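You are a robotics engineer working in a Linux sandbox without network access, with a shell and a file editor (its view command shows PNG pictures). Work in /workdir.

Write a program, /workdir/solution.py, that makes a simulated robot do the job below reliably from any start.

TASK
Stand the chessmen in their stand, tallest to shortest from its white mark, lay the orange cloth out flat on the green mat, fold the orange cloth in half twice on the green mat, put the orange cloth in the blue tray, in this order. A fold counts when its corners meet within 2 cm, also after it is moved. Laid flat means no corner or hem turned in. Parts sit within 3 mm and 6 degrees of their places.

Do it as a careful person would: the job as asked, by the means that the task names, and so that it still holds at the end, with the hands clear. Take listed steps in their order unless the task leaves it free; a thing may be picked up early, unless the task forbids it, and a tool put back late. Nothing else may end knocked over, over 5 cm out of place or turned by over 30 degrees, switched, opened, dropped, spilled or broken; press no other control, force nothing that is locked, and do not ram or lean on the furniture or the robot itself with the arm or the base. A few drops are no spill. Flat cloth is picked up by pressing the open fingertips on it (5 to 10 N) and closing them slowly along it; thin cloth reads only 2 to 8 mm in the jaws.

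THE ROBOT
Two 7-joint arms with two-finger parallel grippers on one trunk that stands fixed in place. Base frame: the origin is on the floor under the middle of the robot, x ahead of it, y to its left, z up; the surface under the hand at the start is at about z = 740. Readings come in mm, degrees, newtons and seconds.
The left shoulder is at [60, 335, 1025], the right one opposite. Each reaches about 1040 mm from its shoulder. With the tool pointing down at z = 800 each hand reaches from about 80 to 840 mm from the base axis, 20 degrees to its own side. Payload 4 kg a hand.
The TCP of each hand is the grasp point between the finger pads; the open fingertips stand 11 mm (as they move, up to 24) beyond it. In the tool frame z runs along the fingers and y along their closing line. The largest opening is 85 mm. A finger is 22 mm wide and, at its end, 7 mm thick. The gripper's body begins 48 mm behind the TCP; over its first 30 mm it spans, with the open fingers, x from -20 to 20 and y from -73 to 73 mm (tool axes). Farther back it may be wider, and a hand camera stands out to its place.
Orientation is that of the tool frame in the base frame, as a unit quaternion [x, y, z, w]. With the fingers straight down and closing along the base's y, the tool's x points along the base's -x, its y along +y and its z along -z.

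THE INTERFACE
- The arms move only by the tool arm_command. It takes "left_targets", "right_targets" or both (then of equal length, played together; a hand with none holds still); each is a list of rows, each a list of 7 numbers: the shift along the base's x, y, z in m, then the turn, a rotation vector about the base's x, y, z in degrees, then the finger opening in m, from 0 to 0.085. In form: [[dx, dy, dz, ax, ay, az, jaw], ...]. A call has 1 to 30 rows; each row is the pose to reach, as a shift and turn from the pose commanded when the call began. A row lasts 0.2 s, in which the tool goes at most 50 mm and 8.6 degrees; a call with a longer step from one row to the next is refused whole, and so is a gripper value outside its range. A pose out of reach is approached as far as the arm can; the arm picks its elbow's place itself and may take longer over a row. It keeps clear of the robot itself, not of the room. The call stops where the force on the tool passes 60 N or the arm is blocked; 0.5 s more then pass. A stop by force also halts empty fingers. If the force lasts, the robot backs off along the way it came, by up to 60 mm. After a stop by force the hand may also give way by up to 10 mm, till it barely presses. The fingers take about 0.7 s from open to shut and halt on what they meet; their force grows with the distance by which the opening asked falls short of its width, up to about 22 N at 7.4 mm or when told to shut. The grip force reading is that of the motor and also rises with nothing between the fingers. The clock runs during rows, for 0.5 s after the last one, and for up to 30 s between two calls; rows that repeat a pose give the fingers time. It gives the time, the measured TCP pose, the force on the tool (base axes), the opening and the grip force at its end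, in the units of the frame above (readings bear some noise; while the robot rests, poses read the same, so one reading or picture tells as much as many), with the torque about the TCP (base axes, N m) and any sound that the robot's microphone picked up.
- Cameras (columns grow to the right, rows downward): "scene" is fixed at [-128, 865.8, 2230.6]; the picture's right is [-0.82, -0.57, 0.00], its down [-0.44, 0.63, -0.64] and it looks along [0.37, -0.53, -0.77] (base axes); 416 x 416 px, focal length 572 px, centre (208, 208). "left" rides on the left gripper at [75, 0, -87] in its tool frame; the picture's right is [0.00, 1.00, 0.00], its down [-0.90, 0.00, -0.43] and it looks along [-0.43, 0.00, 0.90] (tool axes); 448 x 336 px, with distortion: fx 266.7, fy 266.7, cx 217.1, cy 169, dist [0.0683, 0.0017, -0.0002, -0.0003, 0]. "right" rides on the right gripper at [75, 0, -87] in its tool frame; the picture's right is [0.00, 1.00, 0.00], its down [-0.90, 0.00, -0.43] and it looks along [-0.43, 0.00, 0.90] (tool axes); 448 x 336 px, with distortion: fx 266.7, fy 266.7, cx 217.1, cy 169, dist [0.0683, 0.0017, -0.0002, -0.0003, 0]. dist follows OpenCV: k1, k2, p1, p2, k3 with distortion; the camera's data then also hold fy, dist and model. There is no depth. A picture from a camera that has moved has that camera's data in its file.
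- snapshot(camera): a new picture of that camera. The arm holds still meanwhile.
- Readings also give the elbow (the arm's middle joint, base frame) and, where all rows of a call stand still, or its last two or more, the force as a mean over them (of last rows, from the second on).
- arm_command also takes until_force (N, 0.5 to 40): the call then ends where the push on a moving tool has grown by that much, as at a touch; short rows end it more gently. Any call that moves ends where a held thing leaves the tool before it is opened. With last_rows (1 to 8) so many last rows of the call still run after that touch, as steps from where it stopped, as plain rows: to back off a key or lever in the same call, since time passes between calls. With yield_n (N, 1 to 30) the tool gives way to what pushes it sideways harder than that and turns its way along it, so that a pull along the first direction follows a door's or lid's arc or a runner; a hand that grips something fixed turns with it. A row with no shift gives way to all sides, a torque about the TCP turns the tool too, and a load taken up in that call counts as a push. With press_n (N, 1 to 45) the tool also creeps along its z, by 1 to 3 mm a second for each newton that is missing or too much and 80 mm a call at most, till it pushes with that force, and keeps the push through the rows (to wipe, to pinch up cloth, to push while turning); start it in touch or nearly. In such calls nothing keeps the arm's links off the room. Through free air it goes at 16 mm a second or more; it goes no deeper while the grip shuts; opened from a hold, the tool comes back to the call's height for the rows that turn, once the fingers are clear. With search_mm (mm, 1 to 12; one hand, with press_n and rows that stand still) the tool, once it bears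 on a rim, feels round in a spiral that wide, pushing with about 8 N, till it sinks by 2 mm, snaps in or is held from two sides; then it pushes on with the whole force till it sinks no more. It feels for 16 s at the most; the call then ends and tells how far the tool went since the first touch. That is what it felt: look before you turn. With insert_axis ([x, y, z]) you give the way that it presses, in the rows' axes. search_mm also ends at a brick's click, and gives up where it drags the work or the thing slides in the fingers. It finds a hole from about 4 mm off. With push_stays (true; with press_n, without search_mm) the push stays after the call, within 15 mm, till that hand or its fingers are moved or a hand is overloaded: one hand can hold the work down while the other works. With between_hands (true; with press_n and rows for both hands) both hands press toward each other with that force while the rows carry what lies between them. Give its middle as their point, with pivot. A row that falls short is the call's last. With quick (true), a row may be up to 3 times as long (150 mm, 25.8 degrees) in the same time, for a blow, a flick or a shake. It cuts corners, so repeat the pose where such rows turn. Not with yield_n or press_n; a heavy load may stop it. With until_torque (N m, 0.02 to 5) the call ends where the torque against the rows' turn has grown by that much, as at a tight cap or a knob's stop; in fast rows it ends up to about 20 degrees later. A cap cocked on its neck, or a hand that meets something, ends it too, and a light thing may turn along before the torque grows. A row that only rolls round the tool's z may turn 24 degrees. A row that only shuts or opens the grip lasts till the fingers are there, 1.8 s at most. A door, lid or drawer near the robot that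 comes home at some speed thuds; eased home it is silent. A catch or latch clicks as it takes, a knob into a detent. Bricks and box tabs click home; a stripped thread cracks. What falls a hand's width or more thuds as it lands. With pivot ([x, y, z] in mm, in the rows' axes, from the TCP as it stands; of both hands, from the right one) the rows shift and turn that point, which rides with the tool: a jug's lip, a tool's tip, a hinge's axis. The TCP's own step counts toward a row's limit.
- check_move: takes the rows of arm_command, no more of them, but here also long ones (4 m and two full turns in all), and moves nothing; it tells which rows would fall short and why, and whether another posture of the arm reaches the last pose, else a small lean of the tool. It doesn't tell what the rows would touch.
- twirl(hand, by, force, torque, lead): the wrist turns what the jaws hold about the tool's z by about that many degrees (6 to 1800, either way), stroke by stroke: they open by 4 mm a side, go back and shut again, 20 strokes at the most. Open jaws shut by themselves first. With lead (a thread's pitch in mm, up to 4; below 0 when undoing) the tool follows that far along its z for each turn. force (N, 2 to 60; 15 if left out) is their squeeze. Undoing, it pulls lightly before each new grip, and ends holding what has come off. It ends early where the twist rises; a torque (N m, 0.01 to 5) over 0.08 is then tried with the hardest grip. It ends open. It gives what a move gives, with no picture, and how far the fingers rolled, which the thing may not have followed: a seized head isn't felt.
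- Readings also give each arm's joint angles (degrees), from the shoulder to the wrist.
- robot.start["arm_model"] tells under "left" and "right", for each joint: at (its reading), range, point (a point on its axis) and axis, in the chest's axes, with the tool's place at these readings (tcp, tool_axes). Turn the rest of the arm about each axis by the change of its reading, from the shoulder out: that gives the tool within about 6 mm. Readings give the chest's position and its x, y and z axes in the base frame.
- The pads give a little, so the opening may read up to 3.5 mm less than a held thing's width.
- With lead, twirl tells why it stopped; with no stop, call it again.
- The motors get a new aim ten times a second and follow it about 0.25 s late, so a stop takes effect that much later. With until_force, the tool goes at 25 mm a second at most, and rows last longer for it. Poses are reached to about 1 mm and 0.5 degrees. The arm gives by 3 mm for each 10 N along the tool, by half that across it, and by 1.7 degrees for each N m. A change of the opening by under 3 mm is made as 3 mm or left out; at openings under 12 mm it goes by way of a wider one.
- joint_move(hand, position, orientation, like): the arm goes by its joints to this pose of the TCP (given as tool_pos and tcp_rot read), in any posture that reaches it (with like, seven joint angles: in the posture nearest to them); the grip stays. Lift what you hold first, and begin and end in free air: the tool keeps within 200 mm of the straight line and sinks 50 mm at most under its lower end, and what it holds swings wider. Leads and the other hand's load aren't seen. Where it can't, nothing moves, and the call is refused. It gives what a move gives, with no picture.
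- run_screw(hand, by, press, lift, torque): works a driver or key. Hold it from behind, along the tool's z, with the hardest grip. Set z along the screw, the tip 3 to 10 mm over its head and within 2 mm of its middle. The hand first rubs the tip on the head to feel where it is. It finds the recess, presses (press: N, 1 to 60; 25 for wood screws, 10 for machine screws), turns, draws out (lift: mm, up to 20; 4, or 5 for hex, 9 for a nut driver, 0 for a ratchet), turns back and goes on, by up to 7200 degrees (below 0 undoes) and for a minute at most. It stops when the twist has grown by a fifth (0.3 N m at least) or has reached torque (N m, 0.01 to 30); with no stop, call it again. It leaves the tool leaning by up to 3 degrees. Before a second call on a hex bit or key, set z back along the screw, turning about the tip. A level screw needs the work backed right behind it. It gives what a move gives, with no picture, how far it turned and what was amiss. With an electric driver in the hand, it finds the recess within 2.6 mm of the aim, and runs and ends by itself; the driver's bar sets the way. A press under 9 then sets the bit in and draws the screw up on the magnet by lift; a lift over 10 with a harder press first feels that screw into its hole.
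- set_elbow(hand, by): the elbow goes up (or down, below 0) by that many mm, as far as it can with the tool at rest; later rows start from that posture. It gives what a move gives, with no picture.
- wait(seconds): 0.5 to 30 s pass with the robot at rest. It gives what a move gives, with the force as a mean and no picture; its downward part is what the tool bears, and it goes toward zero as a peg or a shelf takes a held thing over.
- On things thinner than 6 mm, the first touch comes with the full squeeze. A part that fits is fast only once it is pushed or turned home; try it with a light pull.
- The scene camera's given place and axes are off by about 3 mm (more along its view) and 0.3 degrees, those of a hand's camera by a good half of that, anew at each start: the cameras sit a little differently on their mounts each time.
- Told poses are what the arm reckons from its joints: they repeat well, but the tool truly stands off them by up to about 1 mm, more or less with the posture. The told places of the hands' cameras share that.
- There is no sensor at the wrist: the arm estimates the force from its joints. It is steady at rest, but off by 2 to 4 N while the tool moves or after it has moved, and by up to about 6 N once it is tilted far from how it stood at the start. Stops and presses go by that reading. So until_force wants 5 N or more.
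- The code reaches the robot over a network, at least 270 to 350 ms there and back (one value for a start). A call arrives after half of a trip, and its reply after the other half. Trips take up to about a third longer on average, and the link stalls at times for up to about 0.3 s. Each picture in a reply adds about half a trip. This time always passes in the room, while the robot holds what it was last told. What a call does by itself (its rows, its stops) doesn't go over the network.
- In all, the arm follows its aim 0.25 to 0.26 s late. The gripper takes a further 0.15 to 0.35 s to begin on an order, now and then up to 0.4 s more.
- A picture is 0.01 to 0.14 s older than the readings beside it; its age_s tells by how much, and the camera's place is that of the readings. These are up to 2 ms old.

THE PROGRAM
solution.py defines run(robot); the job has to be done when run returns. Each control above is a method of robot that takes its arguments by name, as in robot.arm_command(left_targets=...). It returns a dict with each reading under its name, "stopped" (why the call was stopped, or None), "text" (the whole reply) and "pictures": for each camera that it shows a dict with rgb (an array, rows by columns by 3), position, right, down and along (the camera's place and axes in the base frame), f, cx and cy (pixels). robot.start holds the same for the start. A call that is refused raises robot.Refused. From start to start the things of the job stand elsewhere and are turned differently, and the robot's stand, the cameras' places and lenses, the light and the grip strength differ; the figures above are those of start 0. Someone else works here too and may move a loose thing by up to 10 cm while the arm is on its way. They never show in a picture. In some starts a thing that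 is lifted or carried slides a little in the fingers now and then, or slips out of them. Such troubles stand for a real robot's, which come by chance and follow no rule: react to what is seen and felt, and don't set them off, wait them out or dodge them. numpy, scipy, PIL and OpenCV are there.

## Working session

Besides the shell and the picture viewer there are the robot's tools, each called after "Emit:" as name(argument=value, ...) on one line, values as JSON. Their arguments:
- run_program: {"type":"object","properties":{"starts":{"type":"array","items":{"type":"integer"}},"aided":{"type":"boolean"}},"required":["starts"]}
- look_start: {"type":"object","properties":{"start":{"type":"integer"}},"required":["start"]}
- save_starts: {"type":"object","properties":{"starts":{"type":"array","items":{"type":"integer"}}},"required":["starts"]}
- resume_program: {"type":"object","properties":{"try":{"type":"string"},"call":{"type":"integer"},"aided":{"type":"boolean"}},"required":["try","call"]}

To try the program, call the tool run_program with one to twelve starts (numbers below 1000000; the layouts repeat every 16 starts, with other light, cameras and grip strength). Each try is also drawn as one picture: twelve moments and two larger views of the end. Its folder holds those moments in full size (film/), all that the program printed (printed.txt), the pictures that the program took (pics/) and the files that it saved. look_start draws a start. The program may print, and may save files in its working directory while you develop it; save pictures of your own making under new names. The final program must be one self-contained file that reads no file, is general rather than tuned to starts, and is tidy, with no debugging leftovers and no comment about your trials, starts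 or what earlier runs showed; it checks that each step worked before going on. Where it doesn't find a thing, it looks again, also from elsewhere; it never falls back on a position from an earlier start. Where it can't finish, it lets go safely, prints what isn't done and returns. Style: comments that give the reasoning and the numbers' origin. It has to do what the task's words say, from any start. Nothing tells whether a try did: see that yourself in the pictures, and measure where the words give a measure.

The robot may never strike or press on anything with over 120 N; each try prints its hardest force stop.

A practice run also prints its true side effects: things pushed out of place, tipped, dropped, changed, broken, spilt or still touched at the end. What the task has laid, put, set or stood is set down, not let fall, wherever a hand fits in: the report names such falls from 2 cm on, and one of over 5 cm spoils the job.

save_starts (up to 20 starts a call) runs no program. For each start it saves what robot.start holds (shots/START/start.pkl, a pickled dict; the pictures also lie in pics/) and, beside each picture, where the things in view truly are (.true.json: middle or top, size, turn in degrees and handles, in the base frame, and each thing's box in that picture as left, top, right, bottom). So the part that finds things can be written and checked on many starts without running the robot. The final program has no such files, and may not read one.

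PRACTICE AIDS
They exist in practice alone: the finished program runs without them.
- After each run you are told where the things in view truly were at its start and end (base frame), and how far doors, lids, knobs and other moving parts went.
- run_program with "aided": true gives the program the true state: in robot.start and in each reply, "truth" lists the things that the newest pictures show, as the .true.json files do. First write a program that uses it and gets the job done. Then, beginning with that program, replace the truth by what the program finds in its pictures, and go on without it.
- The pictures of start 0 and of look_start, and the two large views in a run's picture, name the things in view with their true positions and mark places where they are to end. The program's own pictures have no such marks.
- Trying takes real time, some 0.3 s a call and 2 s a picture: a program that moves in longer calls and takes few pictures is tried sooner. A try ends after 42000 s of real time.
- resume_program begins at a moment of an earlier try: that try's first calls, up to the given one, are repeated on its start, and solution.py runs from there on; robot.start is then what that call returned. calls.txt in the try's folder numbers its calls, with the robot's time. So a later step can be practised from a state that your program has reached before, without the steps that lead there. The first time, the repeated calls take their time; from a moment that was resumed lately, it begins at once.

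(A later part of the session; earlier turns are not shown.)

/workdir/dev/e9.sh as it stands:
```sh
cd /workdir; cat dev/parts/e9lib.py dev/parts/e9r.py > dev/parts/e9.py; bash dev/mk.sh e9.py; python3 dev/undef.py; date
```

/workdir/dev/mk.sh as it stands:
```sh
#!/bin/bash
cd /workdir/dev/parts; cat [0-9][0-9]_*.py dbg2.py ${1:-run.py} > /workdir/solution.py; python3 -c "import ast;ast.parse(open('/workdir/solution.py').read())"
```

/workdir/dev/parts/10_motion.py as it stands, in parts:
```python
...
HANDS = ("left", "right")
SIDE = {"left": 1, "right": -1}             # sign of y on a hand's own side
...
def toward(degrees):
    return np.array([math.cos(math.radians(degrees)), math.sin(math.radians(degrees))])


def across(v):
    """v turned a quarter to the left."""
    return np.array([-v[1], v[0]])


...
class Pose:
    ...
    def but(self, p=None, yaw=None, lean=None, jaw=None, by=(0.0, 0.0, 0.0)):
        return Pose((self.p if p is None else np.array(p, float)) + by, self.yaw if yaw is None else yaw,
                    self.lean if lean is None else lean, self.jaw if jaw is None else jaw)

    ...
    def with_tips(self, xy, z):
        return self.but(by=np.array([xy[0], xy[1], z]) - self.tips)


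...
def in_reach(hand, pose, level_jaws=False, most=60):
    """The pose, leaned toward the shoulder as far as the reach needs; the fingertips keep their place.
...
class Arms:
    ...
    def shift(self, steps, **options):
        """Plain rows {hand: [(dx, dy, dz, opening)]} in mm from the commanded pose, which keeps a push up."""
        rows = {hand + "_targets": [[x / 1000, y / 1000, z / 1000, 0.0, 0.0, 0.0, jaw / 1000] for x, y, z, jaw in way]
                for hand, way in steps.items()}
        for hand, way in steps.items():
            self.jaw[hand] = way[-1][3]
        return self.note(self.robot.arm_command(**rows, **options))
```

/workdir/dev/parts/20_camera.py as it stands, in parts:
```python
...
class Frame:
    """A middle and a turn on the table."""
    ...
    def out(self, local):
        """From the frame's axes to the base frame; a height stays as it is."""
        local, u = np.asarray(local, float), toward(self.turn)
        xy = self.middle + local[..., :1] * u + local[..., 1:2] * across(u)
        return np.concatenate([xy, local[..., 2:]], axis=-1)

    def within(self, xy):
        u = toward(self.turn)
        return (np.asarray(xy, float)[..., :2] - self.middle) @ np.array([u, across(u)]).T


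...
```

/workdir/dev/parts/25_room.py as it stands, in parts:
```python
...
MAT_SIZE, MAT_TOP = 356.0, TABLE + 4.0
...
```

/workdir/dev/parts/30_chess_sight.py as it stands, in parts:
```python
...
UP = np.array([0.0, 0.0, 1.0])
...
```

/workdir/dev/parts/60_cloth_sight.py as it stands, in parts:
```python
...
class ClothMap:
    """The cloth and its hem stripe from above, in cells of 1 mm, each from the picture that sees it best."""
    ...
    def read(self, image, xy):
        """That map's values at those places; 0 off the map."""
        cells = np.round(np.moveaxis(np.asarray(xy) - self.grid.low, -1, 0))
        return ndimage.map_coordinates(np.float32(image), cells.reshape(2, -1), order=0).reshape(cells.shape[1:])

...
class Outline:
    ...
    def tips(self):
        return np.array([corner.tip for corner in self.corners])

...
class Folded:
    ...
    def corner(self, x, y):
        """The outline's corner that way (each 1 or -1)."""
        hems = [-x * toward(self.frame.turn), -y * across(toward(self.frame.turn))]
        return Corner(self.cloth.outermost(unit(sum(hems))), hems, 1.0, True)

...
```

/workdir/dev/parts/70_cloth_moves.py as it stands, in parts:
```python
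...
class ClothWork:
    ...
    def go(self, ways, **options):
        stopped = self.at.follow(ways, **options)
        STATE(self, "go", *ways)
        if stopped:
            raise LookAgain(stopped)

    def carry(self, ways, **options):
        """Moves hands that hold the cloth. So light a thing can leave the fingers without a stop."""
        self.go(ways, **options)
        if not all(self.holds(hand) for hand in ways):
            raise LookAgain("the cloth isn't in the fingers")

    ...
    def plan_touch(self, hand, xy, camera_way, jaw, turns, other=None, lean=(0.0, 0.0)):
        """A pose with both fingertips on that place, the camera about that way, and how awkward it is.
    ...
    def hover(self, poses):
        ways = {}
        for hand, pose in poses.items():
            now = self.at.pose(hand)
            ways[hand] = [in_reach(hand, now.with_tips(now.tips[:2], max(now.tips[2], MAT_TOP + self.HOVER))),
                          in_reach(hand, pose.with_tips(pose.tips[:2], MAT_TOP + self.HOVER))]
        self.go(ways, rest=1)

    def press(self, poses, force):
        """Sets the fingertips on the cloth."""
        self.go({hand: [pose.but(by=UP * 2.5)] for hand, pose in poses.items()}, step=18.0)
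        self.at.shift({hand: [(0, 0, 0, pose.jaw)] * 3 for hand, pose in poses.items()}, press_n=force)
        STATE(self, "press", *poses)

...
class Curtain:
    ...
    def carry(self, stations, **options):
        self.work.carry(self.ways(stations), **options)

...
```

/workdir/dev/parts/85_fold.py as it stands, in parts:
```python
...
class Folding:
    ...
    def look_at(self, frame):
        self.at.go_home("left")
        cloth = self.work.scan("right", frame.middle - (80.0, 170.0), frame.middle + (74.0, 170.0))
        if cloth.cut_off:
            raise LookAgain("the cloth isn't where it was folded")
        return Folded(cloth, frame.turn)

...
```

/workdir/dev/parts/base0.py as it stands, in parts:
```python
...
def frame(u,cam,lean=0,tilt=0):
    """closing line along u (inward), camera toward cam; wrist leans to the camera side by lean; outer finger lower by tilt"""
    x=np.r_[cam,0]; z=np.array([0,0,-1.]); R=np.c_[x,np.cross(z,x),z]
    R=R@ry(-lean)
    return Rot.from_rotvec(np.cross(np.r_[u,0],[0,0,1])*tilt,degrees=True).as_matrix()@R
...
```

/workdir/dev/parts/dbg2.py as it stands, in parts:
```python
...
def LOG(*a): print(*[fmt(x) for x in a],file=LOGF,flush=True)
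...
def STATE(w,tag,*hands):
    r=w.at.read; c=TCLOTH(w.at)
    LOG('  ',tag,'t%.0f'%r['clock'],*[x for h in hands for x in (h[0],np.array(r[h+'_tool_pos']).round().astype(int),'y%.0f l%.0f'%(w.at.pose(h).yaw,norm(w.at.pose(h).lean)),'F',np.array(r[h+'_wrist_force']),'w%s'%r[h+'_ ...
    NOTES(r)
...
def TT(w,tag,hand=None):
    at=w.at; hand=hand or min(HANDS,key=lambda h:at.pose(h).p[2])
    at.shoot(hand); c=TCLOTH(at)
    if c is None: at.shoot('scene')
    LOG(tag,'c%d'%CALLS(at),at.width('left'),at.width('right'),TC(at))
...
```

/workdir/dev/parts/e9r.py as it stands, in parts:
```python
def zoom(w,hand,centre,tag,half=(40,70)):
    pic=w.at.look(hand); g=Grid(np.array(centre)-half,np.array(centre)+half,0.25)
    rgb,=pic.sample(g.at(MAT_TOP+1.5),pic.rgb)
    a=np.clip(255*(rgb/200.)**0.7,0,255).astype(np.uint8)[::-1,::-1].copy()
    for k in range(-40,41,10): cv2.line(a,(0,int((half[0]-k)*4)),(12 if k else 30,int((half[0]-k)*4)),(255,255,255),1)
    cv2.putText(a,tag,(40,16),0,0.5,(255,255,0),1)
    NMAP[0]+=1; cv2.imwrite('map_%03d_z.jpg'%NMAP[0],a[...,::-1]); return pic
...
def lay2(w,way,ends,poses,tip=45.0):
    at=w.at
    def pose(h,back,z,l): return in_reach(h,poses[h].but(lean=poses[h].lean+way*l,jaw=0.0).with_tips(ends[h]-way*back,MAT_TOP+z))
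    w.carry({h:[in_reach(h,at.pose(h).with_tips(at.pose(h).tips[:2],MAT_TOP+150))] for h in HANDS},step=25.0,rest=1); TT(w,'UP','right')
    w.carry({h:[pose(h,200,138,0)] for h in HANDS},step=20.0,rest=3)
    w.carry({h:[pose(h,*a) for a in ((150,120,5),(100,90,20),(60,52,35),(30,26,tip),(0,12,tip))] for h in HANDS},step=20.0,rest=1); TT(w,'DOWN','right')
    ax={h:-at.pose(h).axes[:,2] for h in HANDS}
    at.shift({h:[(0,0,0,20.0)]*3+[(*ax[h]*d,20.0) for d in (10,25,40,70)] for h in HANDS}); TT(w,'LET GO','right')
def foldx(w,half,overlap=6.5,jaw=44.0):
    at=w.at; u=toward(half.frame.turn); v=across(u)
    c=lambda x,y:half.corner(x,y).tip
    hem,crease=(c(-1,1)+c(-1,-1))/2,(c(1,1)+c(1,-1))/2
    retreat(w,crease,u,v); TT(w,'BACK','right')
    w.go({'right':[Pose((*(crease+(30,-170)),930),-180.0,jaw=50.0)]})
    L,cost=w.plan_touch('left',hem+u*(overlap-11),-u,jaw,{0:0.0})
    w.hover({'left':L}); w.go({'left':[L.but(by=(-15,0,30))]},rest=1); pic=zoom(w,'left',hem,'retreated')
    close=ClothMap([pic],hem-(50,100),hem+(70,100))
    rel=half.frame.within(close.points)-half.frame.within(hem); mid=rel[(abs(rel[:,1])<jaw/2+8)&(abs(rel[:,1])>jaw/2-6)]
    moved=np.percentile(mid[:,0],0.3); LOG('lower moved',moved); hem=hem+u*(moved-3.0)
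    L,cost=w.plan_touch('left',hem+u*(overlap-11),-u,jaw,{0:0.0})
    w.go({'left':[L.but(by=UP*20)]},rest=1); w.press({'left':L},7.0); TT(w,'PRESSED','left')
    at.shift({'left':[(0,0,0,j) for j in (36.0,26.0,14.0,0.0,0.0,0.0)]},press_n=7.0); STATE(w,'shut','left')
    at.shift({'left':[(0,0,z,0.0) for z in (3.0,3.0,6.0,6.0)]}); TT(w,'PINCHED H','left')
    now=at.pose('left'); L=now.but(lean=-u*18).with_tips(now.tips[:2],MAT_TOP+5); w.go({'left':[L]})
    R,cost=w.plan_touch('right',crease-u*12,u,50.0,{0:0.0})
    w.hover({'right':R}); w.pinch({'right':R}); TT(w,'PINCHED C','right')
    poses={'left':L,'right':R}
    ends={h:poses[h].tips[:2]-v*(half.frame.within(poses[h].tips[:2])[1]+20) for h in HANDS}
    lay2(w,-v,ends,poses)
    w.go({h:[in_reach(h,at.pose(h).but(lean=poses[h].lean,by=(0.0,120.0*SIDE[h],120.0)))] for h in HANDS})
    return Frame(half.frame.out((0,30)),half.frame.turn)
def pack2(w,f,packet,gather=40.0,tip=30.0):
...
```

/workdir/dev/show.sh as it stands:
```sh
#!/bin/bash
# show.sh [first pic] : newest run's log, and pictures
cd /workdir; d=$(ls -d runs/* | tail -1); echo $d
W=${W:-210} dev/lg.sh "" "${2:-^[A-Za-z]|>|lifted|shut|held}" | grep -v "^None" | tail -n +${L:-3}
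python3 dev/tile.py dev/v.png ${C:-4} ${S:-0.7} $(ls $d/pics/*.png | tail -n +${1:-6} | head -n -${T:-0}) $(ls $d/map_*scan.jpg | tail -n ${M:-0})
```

```bash
cd /workdir && cat dev/parts/20_camera.py; cat dev/lg.sh dev/tile.py
```

```text
# ---- Pictures

class Picture:
    """A hand camera's picture, white balanced, with the geometry that links its pixels to the base frame."""

    def __init__(self, shot, jaw, gains=(1.0, 1.0, 1.0)):
        self.rgb = np.asarray(shot["rgb"], np.float32) * np.float32(gains)
        self.position = np.array(shot["position"], float)
        self.axes = np.array([shot["right"], shot["down"], shot["along"]], float).T
        self.focus = np.array([shot["f"], shot.get("fy", shot["f"])], float)
        self.centre = np.array([shot["cx"], shot["cy"]], float)
        self.dist = np.array(shot.get("dist", np.zeros(5)), float)
        self.free = self.past_fingers(jaw)
        self.soft = cv2.GaussianBlur(self.rgb, (0, 0), 0.7)        # takes the grain out of colour ratios
        glare = ramp((self.soft / np.float32(gains))[..., :2].min(axis=-1), 228, 245)
        self.brass = np.maximum(brass(self.soft), glare)            # only brass mirrors the lamp so brightly

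    def past_fingers(self, jaw):
        """1 where the gripper doesn't hide the view. The outline is the finger's, its links' and the body's."""
        free = np.ones(self.rgb.shape[:2], np.uint8)
        tip, half = tip_length(jaw), jaw / 2
        for side in (-1, 1):
            finger = [(13, half - 2, tip + 3), (13, half + 11, tip + 3), (13, half - 2, tip - 40),
                      (15, half + 24, tip - 36)]
            links = [(15, half - 2, tip - 34), (21, half + 28, tip - 28), (21, 12, -55), (21, 75, -46), (21, 75, -55)]
            for part in (finger, links):
                points = np.array([(sign * x, side * y, z) for x, y, z in part for sign in (-1, 1)])
                outline = self.project((points - CAMERA_AT) @ CAMERA_AXES)
                cv2.fillConvexPoly(free, cv2.convexHull(np.round(outline).astype(np.int32)), 0)
        free[[0, -1], :], free[:, [0, -1]] = 0, 0
        return free.astype(np.float32)

    def project(self, local):
        depth = np.maximum(local[..., 2], 1e-3)
        x, y = np.clip(local[..., 0] / depth, -2.0, 2.0), np.clip(local[..., 1] / depth, -2.0, 2.0)
        k1, k2, p1, p2, k3 = self.dist
        r2 = np.minimum(x * x + y * y, 1.5)         # the lens model holds only as far as the picture goes
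        radial = 1.0 + r2 * (k1 + r2 * (k2 + r2 * k3))
        bent = np.stack([x * radial + 2 * p1 * x * y + p2 * (r2 + 2 * x * x),
                         y * radial + 2 * p2 * x * y + p1 * (r2 + 2 * y * y)], axis=-1)
        return np.where(local[..., 2:] > 1.0, bent * self.focus + self.centre, -1e4)

    def pixels(self, points):
        """Columns and rows of points (..., 3); far off the picture for those behind the camera."""
        return self.project((np.asarray(points, float) - self.position) @ self.axes)

    def rays(self, pixels):
        lens = np.array([[self.focus[0], 0, self.centre[0]], [0, self.focus[1], self.centre[1]], [0, 0, 1]])
        flat = cv2.undistortPoints(np.asarray(pixels, float).reshape(-1, 1, 2), lens, self.dist).reshape(-1, 2)
        return (np.column_stack([flat, np.ones(len(flat))]) @ self.axes.T).reshape(np.shape(pixels)[:-1] + (3,))

    def sample(self, points, *images):
        """Images of this picture's size, read at points (rows, columns, 3); 0 off the picture."""
        at = self.pixels(points).astype(np.float32)
        return [cv2.remap(np.asarray(image, np.float32), at, None, cv2.INTER_LINEAR) for image in images]


def white_balance(shots):
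    """Gains that turn the bare table, the commonest near-grey in wide views, to a grey of 130."""
    colours = np.concatenate([cv2.blur(np.asarray(shot["rgb"], np.float32), (5, 5))[:190:3, ::3].reshape(-1, 3)
                              for shot in shots]) + 1.0
    # The gripper and the floor are dark, and no colour cast is as green as the mat.
    colours = colours[(colours.min(axis=1) > 45) & (colours[:, 1] < 1.14 * colours[:, [0, 2]].max(axis=1))]
    tint = np.log(colours[:, [0, 2]] / colours[:, [1]])
    counts, reds, blues = np.histogram2d(*tint.T, bins=40, range=[[-0.4, 0.4]] * 2)
    red, blue = np.unravel_index(np.argmax(ndimage.gaussian_filter(counts, 1.0)), counts.shape)
    grey = np.abs(tint - [reds[red] + 0.01, blues[blue] + 0.01]).max(axis=1) < 0.05
    return 130.0 / np.median(colours[grey], axis=0)


def ramp(value, low, high):
    return np.clip((value - low) / (high - low), 0.0, 1.0)


# How much a white balanced colour is that of a thing, from 0 to 1. Each ramp lies midway between the thing's
# own ratio and its neighbours'; the 12 added below keeps the grain of dark places out.

def brass(rgb):
    r, g, b = np.moveaxis(rgb, -1, 0)
    return ramp((np.minimum(r, g) - b) / (np.maximum(r, g) + 12), 0.13, 0.33)


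def walnut(rgb):
    r, g, b = np.moveaxis(rgb, -1, 0)
    return ramp((r - g) / (r + 12), 0.04, 0.14) * (1 - ramp(r, 125, 160)) * (1 - ramp((g - b) / (r + 12), 0.22, 0.32))


def green(rgb):
    r, g, b = np.moveaxis(rgb, -1, 0)
    return ramp((g - np.maximum(r, b)) / (g + 12), 0.08, 0.2) * (1 - ramp(r, 90, 110))


def blue(rgb):
    r, g, b = np.moveaxis(rgb, -1, 0)
    return ramp((b - np.maximum(r, g)) / (b + 12), 0.12, 0.26)


def orange(rgb):
    r, g, b = np.moveaxis(rgb, -1, 0)
    return ramp((r - g) / (r + 12), 0.27, 0.4) * ramp((r - b) / (r + 12), 0.45, 0.6)


class Grid:
    """A map of the table seen from above; its rows go along x and its columns along y."""

    def __init__(self, low, high, step):
        self.low, self.step = np.array(low, float), float(step)
        self.xy = np.moveaxis(np.mgrid[low[0]:high[0]:step, low[1]:high[1]:step], 0, -1).astype(float)

    def at(self, z):
        return np.concatenate([self.xy, np.full(self.xy.shape[:2] + (1,), float(z))], axis=-1)

    def place(self, cells):
        return self.low + np.asarray(cells, float) * self.step

    def mean(self, pictures, colour, z):
        """That colour's share at the height z, over the pictures that see each place."""
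        total, seen = 0.0, 1e-3
        for picture in pictures:
            share, free = picture.sample(self.at(z), colour(picture.soft), picture.free)
            total, seen = total + share * free, seen + free
        return np.float32(total / seen)


def climb(score, start, steps, halvings=3):
    """The values near start with the best score, and that score: steps along each, halved when none helps."""
    best, steps = np.array(start, float), np.array(steps, float)
    top = score(best)
    for _ in range(halvings + 1):
        for _ in range(12):
            tried = [best + sign * step for step in np.diag(steps) for sign in (-1, 1)]
            scores = [score(values) for values in tried]
            if max(scores) <= top:
                break
            best, top = tried[int(np.argmax(scores))], max(scores)
        steps /= 2
    return best, top


class Frame:
    """A middle and a turn on the table."""

    def __init__(self, middle, turn):
        self.middle, self.turn = np.array(middle, float), float(turn)

    def out(self, local):
        """From the frame's axes to the base frame; a height stays as it is."""
        local, u = np.asarray(local, float), toward(self.turn)
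        xy = self.middle + local[..., :1] * u + local[..., 1:2] * across(u)
        return np.concatenate([xy, local[..., 2:]], axis=-1)

    def within(self, xy):
        u = toward(self.turn)
        return (np.asarray(xy, float)[..., :2] - self.middle) @ np.array([u, across(u)]).T


def find_rectangle(share, grid, size, turns):
    """Where a map best shows a rectangle of that size with nothing alike around it, and how well (up to 1)."""
    half = math.ceil((norm(size) / 2 + 30) / grid.step)
    offsets = np.moveaxis(np.mgrid[-half:half + 1, -half:half + 1], 0, -1) * grid.step
    best = (None, -1.0)
    for turn in turns:
        beyond = (np.abs(Frame((0, 0), turn).within(offsets)) - np.array(size) / 2).max(axis=-1)
        inner, outer = 1 - ramp(beyond, -4, 1), ramp(beyond, -1, 4) * (beyond < 16)
        match = cv2.filter2D(share, -1, np.float32(inner / inner.sum() - outer / outer.sum()),
                             borderType=cv2.BORDER_CONSTANT)
        cell = np.unravel_index(np.argmax(match), match.shape)
        if match[cell] > best[1]:
            best = (Frame(grid.place(cell), turn), float(match[cell]))
    return best
#!/bin/bash
# lg.sh [run glob] [pattern]: the newest run's log without the plain moves
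d=${1:-$(ls -d /workdir/runs/* | tail -1)}
grep -v "^  go t" $d/log.txt | grep -E "${2:-.}" | cut -c1-${W:-250}
import sys,cv2,numpy as np,os
# tile.py out cols scale files...
out,cols,sc=sys.argv[1],int(sys.argv[2]),float(sys.argv[3])
ims=[]
for f in sys.argv[4:]:
    im=cv2.imread(f); im=cv2.resize(im,None,fx=sc,fy=sc,interpolation=cv2.INTER_CUBIC if sc>1 else cv2.INTER_AREA)
    cv2.putText(im,os.path.basename(f)[:-4],(4,16),0,0.5,(0,255,255),1); ims.append(im)
H=max(i.shape[0] for i in ims); W=max(i.shape[1] for i in ims)
rows=(len(ims)+cols-1)//cols
o=np.zeros((rows*H,cols*W,3),np.uint8)
for k,i in enumerate(ims): o[k//cols*H:k//cols*H+i.shape[0],k%cols*W:k%cols*W+i.shape[1]]=i
cv2.imwrite(out,o)
```

```bash
cd /workdir && d=runs/083_start58; python3 dev/tile.py dev/v.png 4 0.8 $d/pics/357_right.png $d/pics/361_right.png $d/pics/363_right.png $d/pics/369_right.png $d/pics/383_right.png $d/pics/386_right.png $d/pics/388_right.png $d/pics/394_right.png $d/map_003_scan.jpg $d/map_004_scan.jpg
```

```text
(no output)
```

View /workdir/dev/v.png

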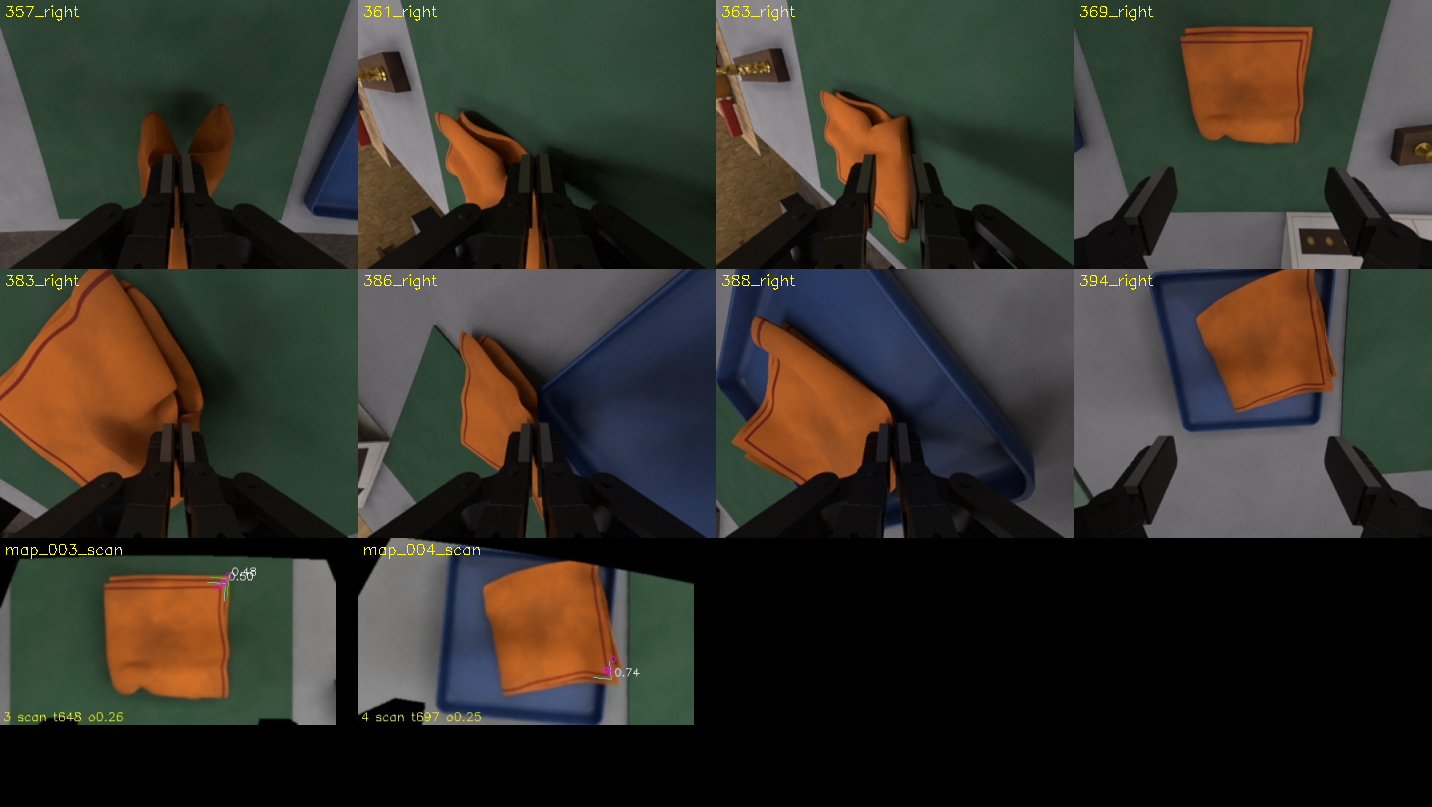

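```bash
cd /workdir && for r in 079 080 081 082; do echo == $r; grep -E "^(BACK|PRESSED|PINCHED|UP|DOWN|LET GO|lower)" runs/${r}_start58/log.txt | cut -c1-220; done; diff <(sed -n '/^def retreat/,$p' runs/081_start58/solution.py) <(sed -n '/^def retreat/,$p' runs/083_start58/solution.py) | cut -c1-200 | head -50; grep -E "^(UP|LET GO|MAP)" runs/063_start58/log.txt | cut -c1-240 | head
```

```text
== 079
BACK c583 30.00 49.90 [[[501 -237 748] [497 59 745] [500 50 747] [504 -221 757]] top 766.00 max 296.03 pairs 16.28]
lower moved 1.04
PRESSED c597 44.90 49.90 [[[501 -237 748] [497 59 745] [500 50 747] [504 -221 757]] top 766.00 max 296.03 pairs 16.28]
PINCHED H c605 1.90 49.90 [[[488 -216 748] [484 36 745] [488 30 747] [493 -203 757]] top 783.00 max 252.03 pairs 13.93]
PINCHED C c617 1.90 9.60 [[[497 -216 747] [489 38 745] [494 31 747] [503 -204 757]] top 785.00 max 254.13 pairs 13.42]
UP c619 1.90 9.60 [[[510 -158 748] [494 -23 745] [499 -28 747] [513 -155 750]] top 865.00 max 135.94 pairs 7.07]
LET GO c628 30.00 30.40 [[[511 42 745] [486 60 745] [490 63 746] [511 21 745]] top 802.00 max 46.96 pairs 21.00 [[0 0 0] [-25 18 0] [-21 21 1] [0 -21 0]]]
== 080
BACK c584 30.00 49.90 [[[501 -236 748] [497 59 745] [500 49 747] [504 -221 757]] top 767.00 max 295.03 pairs 15.30]
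lower moved 1.08
PRESSED c598 44.40 49.90 [[[501 -236 748] [497 59 745] [500 49 747] [504 -221 757]] top 767.00 max 295.03 pairs 15.30]
PINCHED H c604 1.90 49.90 [[[488 -216 748] [485 37 745] [489 29 747] [493 -202 757]] top 782.00 max 253.02 pairs 14.87]
PINCHED C c617 1.90 2.40 [[[499 -217 748] [490 39 745] [494 30 747] [505 -204 758]] top 797.00 max 256.16 pairs 14.32]
UP c620 1.90 2.40 [[[500 -116 779] [490 -69 779] [497 -65 780] [501 -118 788]] top 928.00 max 53.15 pairs 8.06 [[0 0 0] [-10 47 0] [-3 51 1] [1 -2 9]]]
LET GO c631 30.00 30.40 [[[513 -15 745] [497 1 745] [507 5 748] [510 -32 745]] top 784.00 max 37.12 pairs 17.26 [[0 0 0] [-16 16 0] [-6 20 3] [-3 -17 0]]]
== 081
BACK c583 30.00 49.60 [[[501 -236 748] [497 59 745] [500 50 747] [504 -222 757]] top 765.00 max 295.03 pairs 14.32]
lower moved 1.07
PRESSED c597 45.10 49.60 [[[501 -236 748] [497 59 745] [500 50 747] [504 -222 757]] top 765.00 max 295.03 pairs 14.32]
PINCHED H c603 1.90 49.60 [[[489 -216 747] [485 37 745] [489 32 747] [493 -203 757]] top 781.00 max 253.03 pairs 13.60]
PINCHED C c617 1.90 2.40 [[[498 -217 747] [491 39 745] [496 35 747] [505 -207 757]] top 795.00 max 256.10 pairs 12.21]
UP c620 1.90 2.40 [[[503 -114 779] [489 -73 778] [500 -67 777] [512 -120 782]] top 925.00 max 54.34 pairs 12.53 [[3 -47 2] [-11 -6 1] [0 0 0] [12 -53 5]]]
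DOWN c628 1.90 2.40 [[[512 16 747] [502 18 747] [511 14 751] [512 11 745]] top 784.00 max 12.21 pairs 9.85 [[0 5 2] [-10 7 2] [-1 3 6] [0 0 0]]]
LET GO c631 19.90 20.40 [[[512 16 747] [503 18 749] [511 14 753] [512 11 745]] top 770.00 max 11.40 pairs 8.94 [[0 5 2] [-9 7 4] [-1 3 8] [0 0 0]]]
== 082
BACK c584 30.00 49.90 [[[501 -236 748] [497 59 745] [500 50 747] [504 -221 757]] top 767.00 max 295.03 pairs 15.30]
lower moved 1.03
PRESSED c599 44.40 49.90 [[[501 -236 748] [497 59 745] [500 50 747] [504 -221 757]] top 767.00 max 295.03 pairs 15.30]
PINCHED H c607 1.90 49.90 [[[488 -216 749] [485 38 745] [489 30 747] [493 -203 757]] top 783.00 max 254.02 pairs 13.93]
PINCHED C c625 1.90 6.50 [[[497 -218 748] [491 38 745] [494 32 747] [501 -205 758]] top 794.00 max 256.07 pairs 13.60]
UP c628 1.90 6.50 [[[484 -105 778] [487 -71 780] [487 -69 780] [491 -116 782]] top 926.00 max 47.17 pairs 13.04 [[0 0 0] [3 34 2] [3 36 2] [7 -11 4]]]
DOWN c636 1.90 6.00 [[[484 8 746] [488 14 746] [492 15 748] [485 1 745]] top 784.00 max 15.65 pairs 7.07 [[-1 7 1] [3 13 1] [7 14 3] [0 0 0]]]
LET GO c639 19.90 19.90 [[[484 8 746] [488 15 747] [491 14 749] [486 1 745]] top 764.00 max 14.14 pairs 7.28 [[-2 7 1] [2 14 2] [5 13 4] [0 0 0]]]
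PRESSED right w 48.80 lean [0.3 -2.7] inner [566.3 -90.4 2.6] outer [569.3 -139. 0.2] F [-3.1 -2.1 9.5] T [0.34 -0.23 0.09]
PINCHED3 c677 19.90 3.10 [[[480 18 746] [485 26 748] [486 14 750] [482 10 745]] top 802.00 max 16.28 pairs 9.43 [[-2 8 1] [3 16 3] [4 4 5] [0 0 0]]]
DOWN3 c685 19.90 3.10 [[[505 -298 746] [512 -295 751] [490 -326 747] [503 -302 745]] top 792.00 max 38.01 pairs 27.29 [[2 4 1] [9 7 6] [-13 -24 2] [0 0 0]]]
LET GO3 c689 19.90 24.00 [[[505 -298 746] [512 -295 751] [490 -326 748] [503 -302 745]] top 768.00 max 38.01 pairs 27.29 [[2 4 1] [9 7 6] [-13 -24 3] [0 0 0]]]
40a41,52
> def pack2(w,f,packet,gather=40.0,tip=30.0):
>     at=w.at; tray=w.tray; C=packet.corner(1,-1); d=C.inward
>     pose,cost=w.plan_touch('right',C.tip+d*(gather-25),-across(d),50.0,{0:0.0}); LOG('C',C.tip,cost,pose.yaw)
>     sweep(w,{'right':pose},d,{'right':C.tip+d*gather},{'right':3.5},jaw0=50.0,stages=((46,42,38,34,30),(26,22,18,14))); TT(w,'PINCHED3','right')
>     now=at.pose('right'); h0=heading(-d); h1=tray.turn-135.0
>     end=tray.middle+toward(h1)*(104-gather); mid=end-toward(h1)*250
>     def st(xy,z,h,l): return w.carrying('right',xy,z,pose.yaw+h-h0,toward(h)*l)
>     w.carry({'right':[st(now.tips[:2]-d*20,60,h0,tip),st(mid-toward(h1)*30+toward(h1+90)*-30,70,h0-20,tip),st(mid,70,h1+20,tip),st(mid+toward(h1)*80,60,h1,tip)]},step=20.0); TT(w,'OVER3','right')
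>     w.carry({'right':[st(end-toward(h1)*b,z,h1,tip) for b,z in ((80,50),(30,34),(0,14))]},step=15.0,rest=1); TT(w,'DOWN3','right')
>     ax=-at.pose('right').axes[:,2]
>     at.shift({'right':[(0,0,0,24.0)]*3+[(*ax*d,24.0) for d in (10,25,40,70)]}); TT(w,'LET GO3','right')
>     p=f.look_at(tray); LOG('IN TRAY',tray.within(p.cloth.points).min(axis=0),tray.within(p.cloth.points).max(axis=0))
44c56
<     f.look_at(foldx(w,half))
---
>     pack2(w,f,f.look_at(foldx(w,half)))
MAP 1 scan t500 open 0.98 [[[458 50] 0.99 F e1] [[460 -248] 0.99 F e3] [[753 55] 0.99 F e1] [[754 -239] 0.99 F e3]] | [[[756 -241 745] [753 54 752] [458 51 745] [461 -245 755]] 755.00 0.99]
LET GO c538 30.40 30.40 [[[501 -237 747] [497 60 745] [497 61 747] [498 -235 756]] top 758.00 max 298.03 pairs 3.61]
MAP 2 scan t563 open 0.51 [[[498 -239] 0.99 F e4] [[498 60] 0.99 F e1]] | [[[501 -237 747] [497 60 745] [497 61 747] [498 -235 756]] 758.00 0.53]
LET GO2 c594 44.90 44.90 [[[568 -187 750] [497 60 745] [490 55 746] [499 -108 778]] top 782.00 max 257.00 pairs 104.89]
MAP 3 scan t610 open 0.39 [[[490 55] 0.99 F e0] [[633 -138] 0.31  e82] [[503 -138] 0.19  e30]] | [[[568 -187 750] [497 60 745] [490 55 746] [499 -108 778]] 782.00 0.40]
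```

```bash
cd /workdir && cp dev/parts/e9r.py dev/parts/e9y.py && python3 - <<'E'
s=open('dev/parts/e9r.py').read()
a=s.index('def foldx'); b=s.index('def pack2')
new='''def foldx(w,half,overlap=6.5,jaw=44.0,pull=22.0):
    at=w.at; u=toward(half.frame.turn); v=across(u)
    c=lambda x,y:half.corner(x,y).tip
    hem,crease=(c(-1,1)+c(-1,-1))/2,(c(1,1)+c(1,-1))/2
    R,cost=w.plan_touch('right',crease-u*14,u,50.0,{0:0.0})
    w.hover({'right':R}); w.press({'right':R},7.0)
    at.shift({'right':[(0,0,0,j) for j in (40.0,28.0,14.0,0.0,0.0,0.0)]},press_n=7.0); STATE(w,'shut','right')
    at.shift({'right':[(0,0,z,0.0) for z in (3.0,3.0,6.0,8.0)]}); TT(w,'PINCHED C','right')
    R=at.pose('right'); w.carry({'right':[R.but(lean=u*15).with_tips(R.tips[:2]+u*pull,MAT_TOP+10)]},step=5.0,rest=1); TT(w,'BACK','right')
    L,cost=w.plan_touch('left',hem+u*(overlap-11),-u,jaw,{0:0.0})
    w.hover({'left':L}); w.go({'left':[L.but(by=(-15,0,30))]},rest=1); pic=zoom(w,'left',hem,'retreated')
    close=ClothMap([pic],hem-(50,100),hem+(70,100))
    rel=half.frame.within(close.points)-half.frame.within(hem); mid=rel[(abs(rel[:,1])<jaw/2+8)&(abs(rel[:,1])>jaw/2-6)]
    moved=np.percentile(mid[:,0],0.3); LOG('lower moved',moved); hem=hem+u*(moved-3.0)
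    L,cost=w.plan_touch('left',hem+u*(overlap-11),-u,jaw,{0:0.0})
    w.go({'left':[L.but(by=UP*20)]},rest=1); w.press({'left':L},7.0); TT(w,'PRESSED','left')
    at.shift({'left':[(0,0,0,j) for j in (36.0,26.0,14.0,0.0,0.0,0.0)]},press_n=7.0); STATE(w,'shut','left')
    at.shift({'left':[(0,0,z,0.0) for z in (3.0,3.0,6.0,6.0)]}); TT(w,'PINCHED H','left')
    now=at.pose('left'); L=now.but(lean=-u*18).with_tips(now.tips[:2],MAT_TOP+5); w.go({'left':[L]})
    w.carry({'right':[R.with_tips(R.tips[:2]-u*3,MAT_TOP+10)]},step=5.0,rest=1); TT(w,'FORTH','left')
    poses={'left':L,'right':R}
    ends={h:poses[h].tips[:2]-v*(half.frame.within(poses[h].tips[:2])[1]+20) for h in HANDS}
    lay2(w,-v,ends,poses)
    w.go({h:[in_reach(h,at.pose(h).but(lean=poses[h].lean,by=(0.0,120.0*SIDE[h],120.0)))] for h in HANDS})
    return Frame(half.frame.out((0,30)),half.frame.turn)
'''
s=s[:a]+new+s[b:]
s=s.replace("pack2(w,f,f.look_at(foldx(w,half)))","f.look_at(foldx(w,half))")
open('dev/parts/e9r.py','w').write(s)
E
bash dev/e9.sh
```

```text
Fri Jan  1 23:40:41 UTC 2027
```

Emit:
resume_program(try="063_start58", call=276, aided=true)

```text
start 58: the program crashed; ended at 613 s after 29 calls; force stops 0; side effects: polishing cloth is still touched; picture: runs/084_start58/film.png
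truly, at the start (base frame, mm): walnut display stand middle [637.0, 287.0, 750.0], turned -81.0 degrees; brass king middle [475.0, 137.0, 780.0], turned -68.0 degrees; brass queen middle [476.0, 380.0, 775.0], turned 122.0 degrees; brass bishop middle [550.0, 230.0, 770.0], turned -24.0 degrees; brass rook middle [550.0, 143.0, 765.0], turned 138.0 degrees; brass pawn middle [481.0, 196.0, 761.0], turned 138.0 degrees; brass pawn middle [460.0, 331.0, 761.0], turned -12.0 degrees; orange cloth middle [835.0, -335.0, 758.0], its own corners [[755.0, -291.0, 749.0], [752.0, -386.0, 751.0], [935.0, -331.0, 741.0], [875.0, -206.0, 741.0]], 35% lying open; green mat top [612.0, -80.0, 744.0], turned 90.0 degrees; blue tray top [556.0, -390.0, 744.0], turned 85.0 degrees; blue tray middle [556.0, -390.0, 752.0], turned -95.0 degrees
truly, at the end (base frame, mm): walnut display stand middle [637.0, 288.0, 750.0], turned -82.0 degrees; brass king middle [622.0, 392.0, 792.0], turned -52.0 degrees; brass queen middle [628.0, 350.0, 787.0], turned 142.0 degrees; brass bishop middle [634.0, 309.0, 782.0], turned -4.0 degrees; brass rook middle [640.0, 267.0, 777.0], turned 157.0 degrees; brass pawn middle [646.0, 226.0, 773.0], turned 155.0 degrees; brass pawn middle [652.0, 184.0, 773.0], turned 4.0 degrees; orange cloth middle [606.0, -89.0, 811.0], its own corners [[594.0, -165.0, 749.0], [591.0, -19.0, 745.0], [556.0, -63.0, 745.0], [567.0, -151.0, 746.0]], 17% lying open; green mat top [612.0, -80.0, 744.0], turned 90.0 degrees; blue tray middle [556.0, -390.0, 752.0], turned -95.0 degrees; chessmen leaflet middle [886.0, 220.0, 873.0], turned -90.0 degrees
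Traceback (most recent call last):
  File "solution.py", line 2208, in run
    f.look_at(foldx(w,half))
              ~~~~~^^^^^^^^
  File "solution.py", line 2190, in foldx
    lay2(w,-v,ends,poses)
    ~~~~^^^^^^^^^^^^^^^^^
  File "solution.py", line 2163, in lay2
    w.carry({h:[in_reach(h,at.pose(h).with_tips(at.pose(h).tips[:2],MAT_TOP+150))] for h in HANDS},step=25.0,rest=1); TT(w,'UP','right')
    ~~~~~~~^^^^^^^^^^^^^^^^^^^^^^^^^^^^^^^^^^^^^^^^^^^^^^^^^^^^^^^^^^^^^^^^^^^^^^^^^^^^^^^^^^^^^^^^^^^^^^^^^^^^^^^^^
  File "solution.py", line 1425, in carry
    raise LookAgain("the cloth isn't in the fingers")
<run_path>.LookAgain: the cloth isn't in the fingers
```

```bash
cd /workdir && M=1 dev/show.sh 6 "^[A-Za-z]|>|shut"
```

```text
runs/084_start58
  shut t584 r [632 -89 770] y-180 l0 F [0. -1.6 7.4] w10.0
PINCHED C c586 30.00 1.90 [[[516 -236 748] [506 60 745] [507 47 747] [518 -225 757]] top 773.00 max 296.17 pairs 13.04]
BACK c589 30.00 1.90 [[[528 -226 748] [507 43 745] [510 28 747] [531 -215 758]] top 791.00 max 269.82 pairs 15.30]
 > left hand out of reach, approached as far as the arm can: row 14 (row 14: the arm would meet the other arm; short by 21.0 mm and 2.0 degrees)
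 > left hand out of reach, approached as far as the arm can: row 1 (row 1: the arm would meet the other arm; short by 12.0 mm and 0.0 degrees)
lower moved 19.08
 > left hand out of reach, approached as far as the arm can: row 1 (row 1: the arm would meet the other arm; short by 32.0 mm and 1.0 degrees)
 > left hand out of reach, approached as far as the arm can: row 1 (row 1: the arm would meet the other arm; short by 16.0 mm and 0.0 degrees)
PRESSED c600 43.90 1.90 [[[528 -226 748] [507 43 745] [510 28 747] [531 -215 758]] top 791.00 max 269.82 pairs 15.30]
  shut t604 l [486 -76 823] y2 l0 F [-1.7 0.7 0.5] w0.0
 > left hand out of reach, approached as far as the arm can: row 6 (row 6: the arm would meet the robot's body; short by 0.0 mm and 0.0 degrees)
PINCHED H c606 0.00 1.90 [[[528 -226 748] [507 43 745] [510 28 747] [531 -215 758]] top 791.00 max 269.82 pairs 15.30]
 > left hand out of reach, approached as far as the arm can: row 1 (row 1: the arm would meet the other arm; short by 11.0 mm and 4.0 degrees)
FORTH c610 0.00 1.90 [[[530 -230 747] [508 44 745] [508 38 747] [532 -223 756]] top 782.00 max 274.88 pairs 7.28]
```

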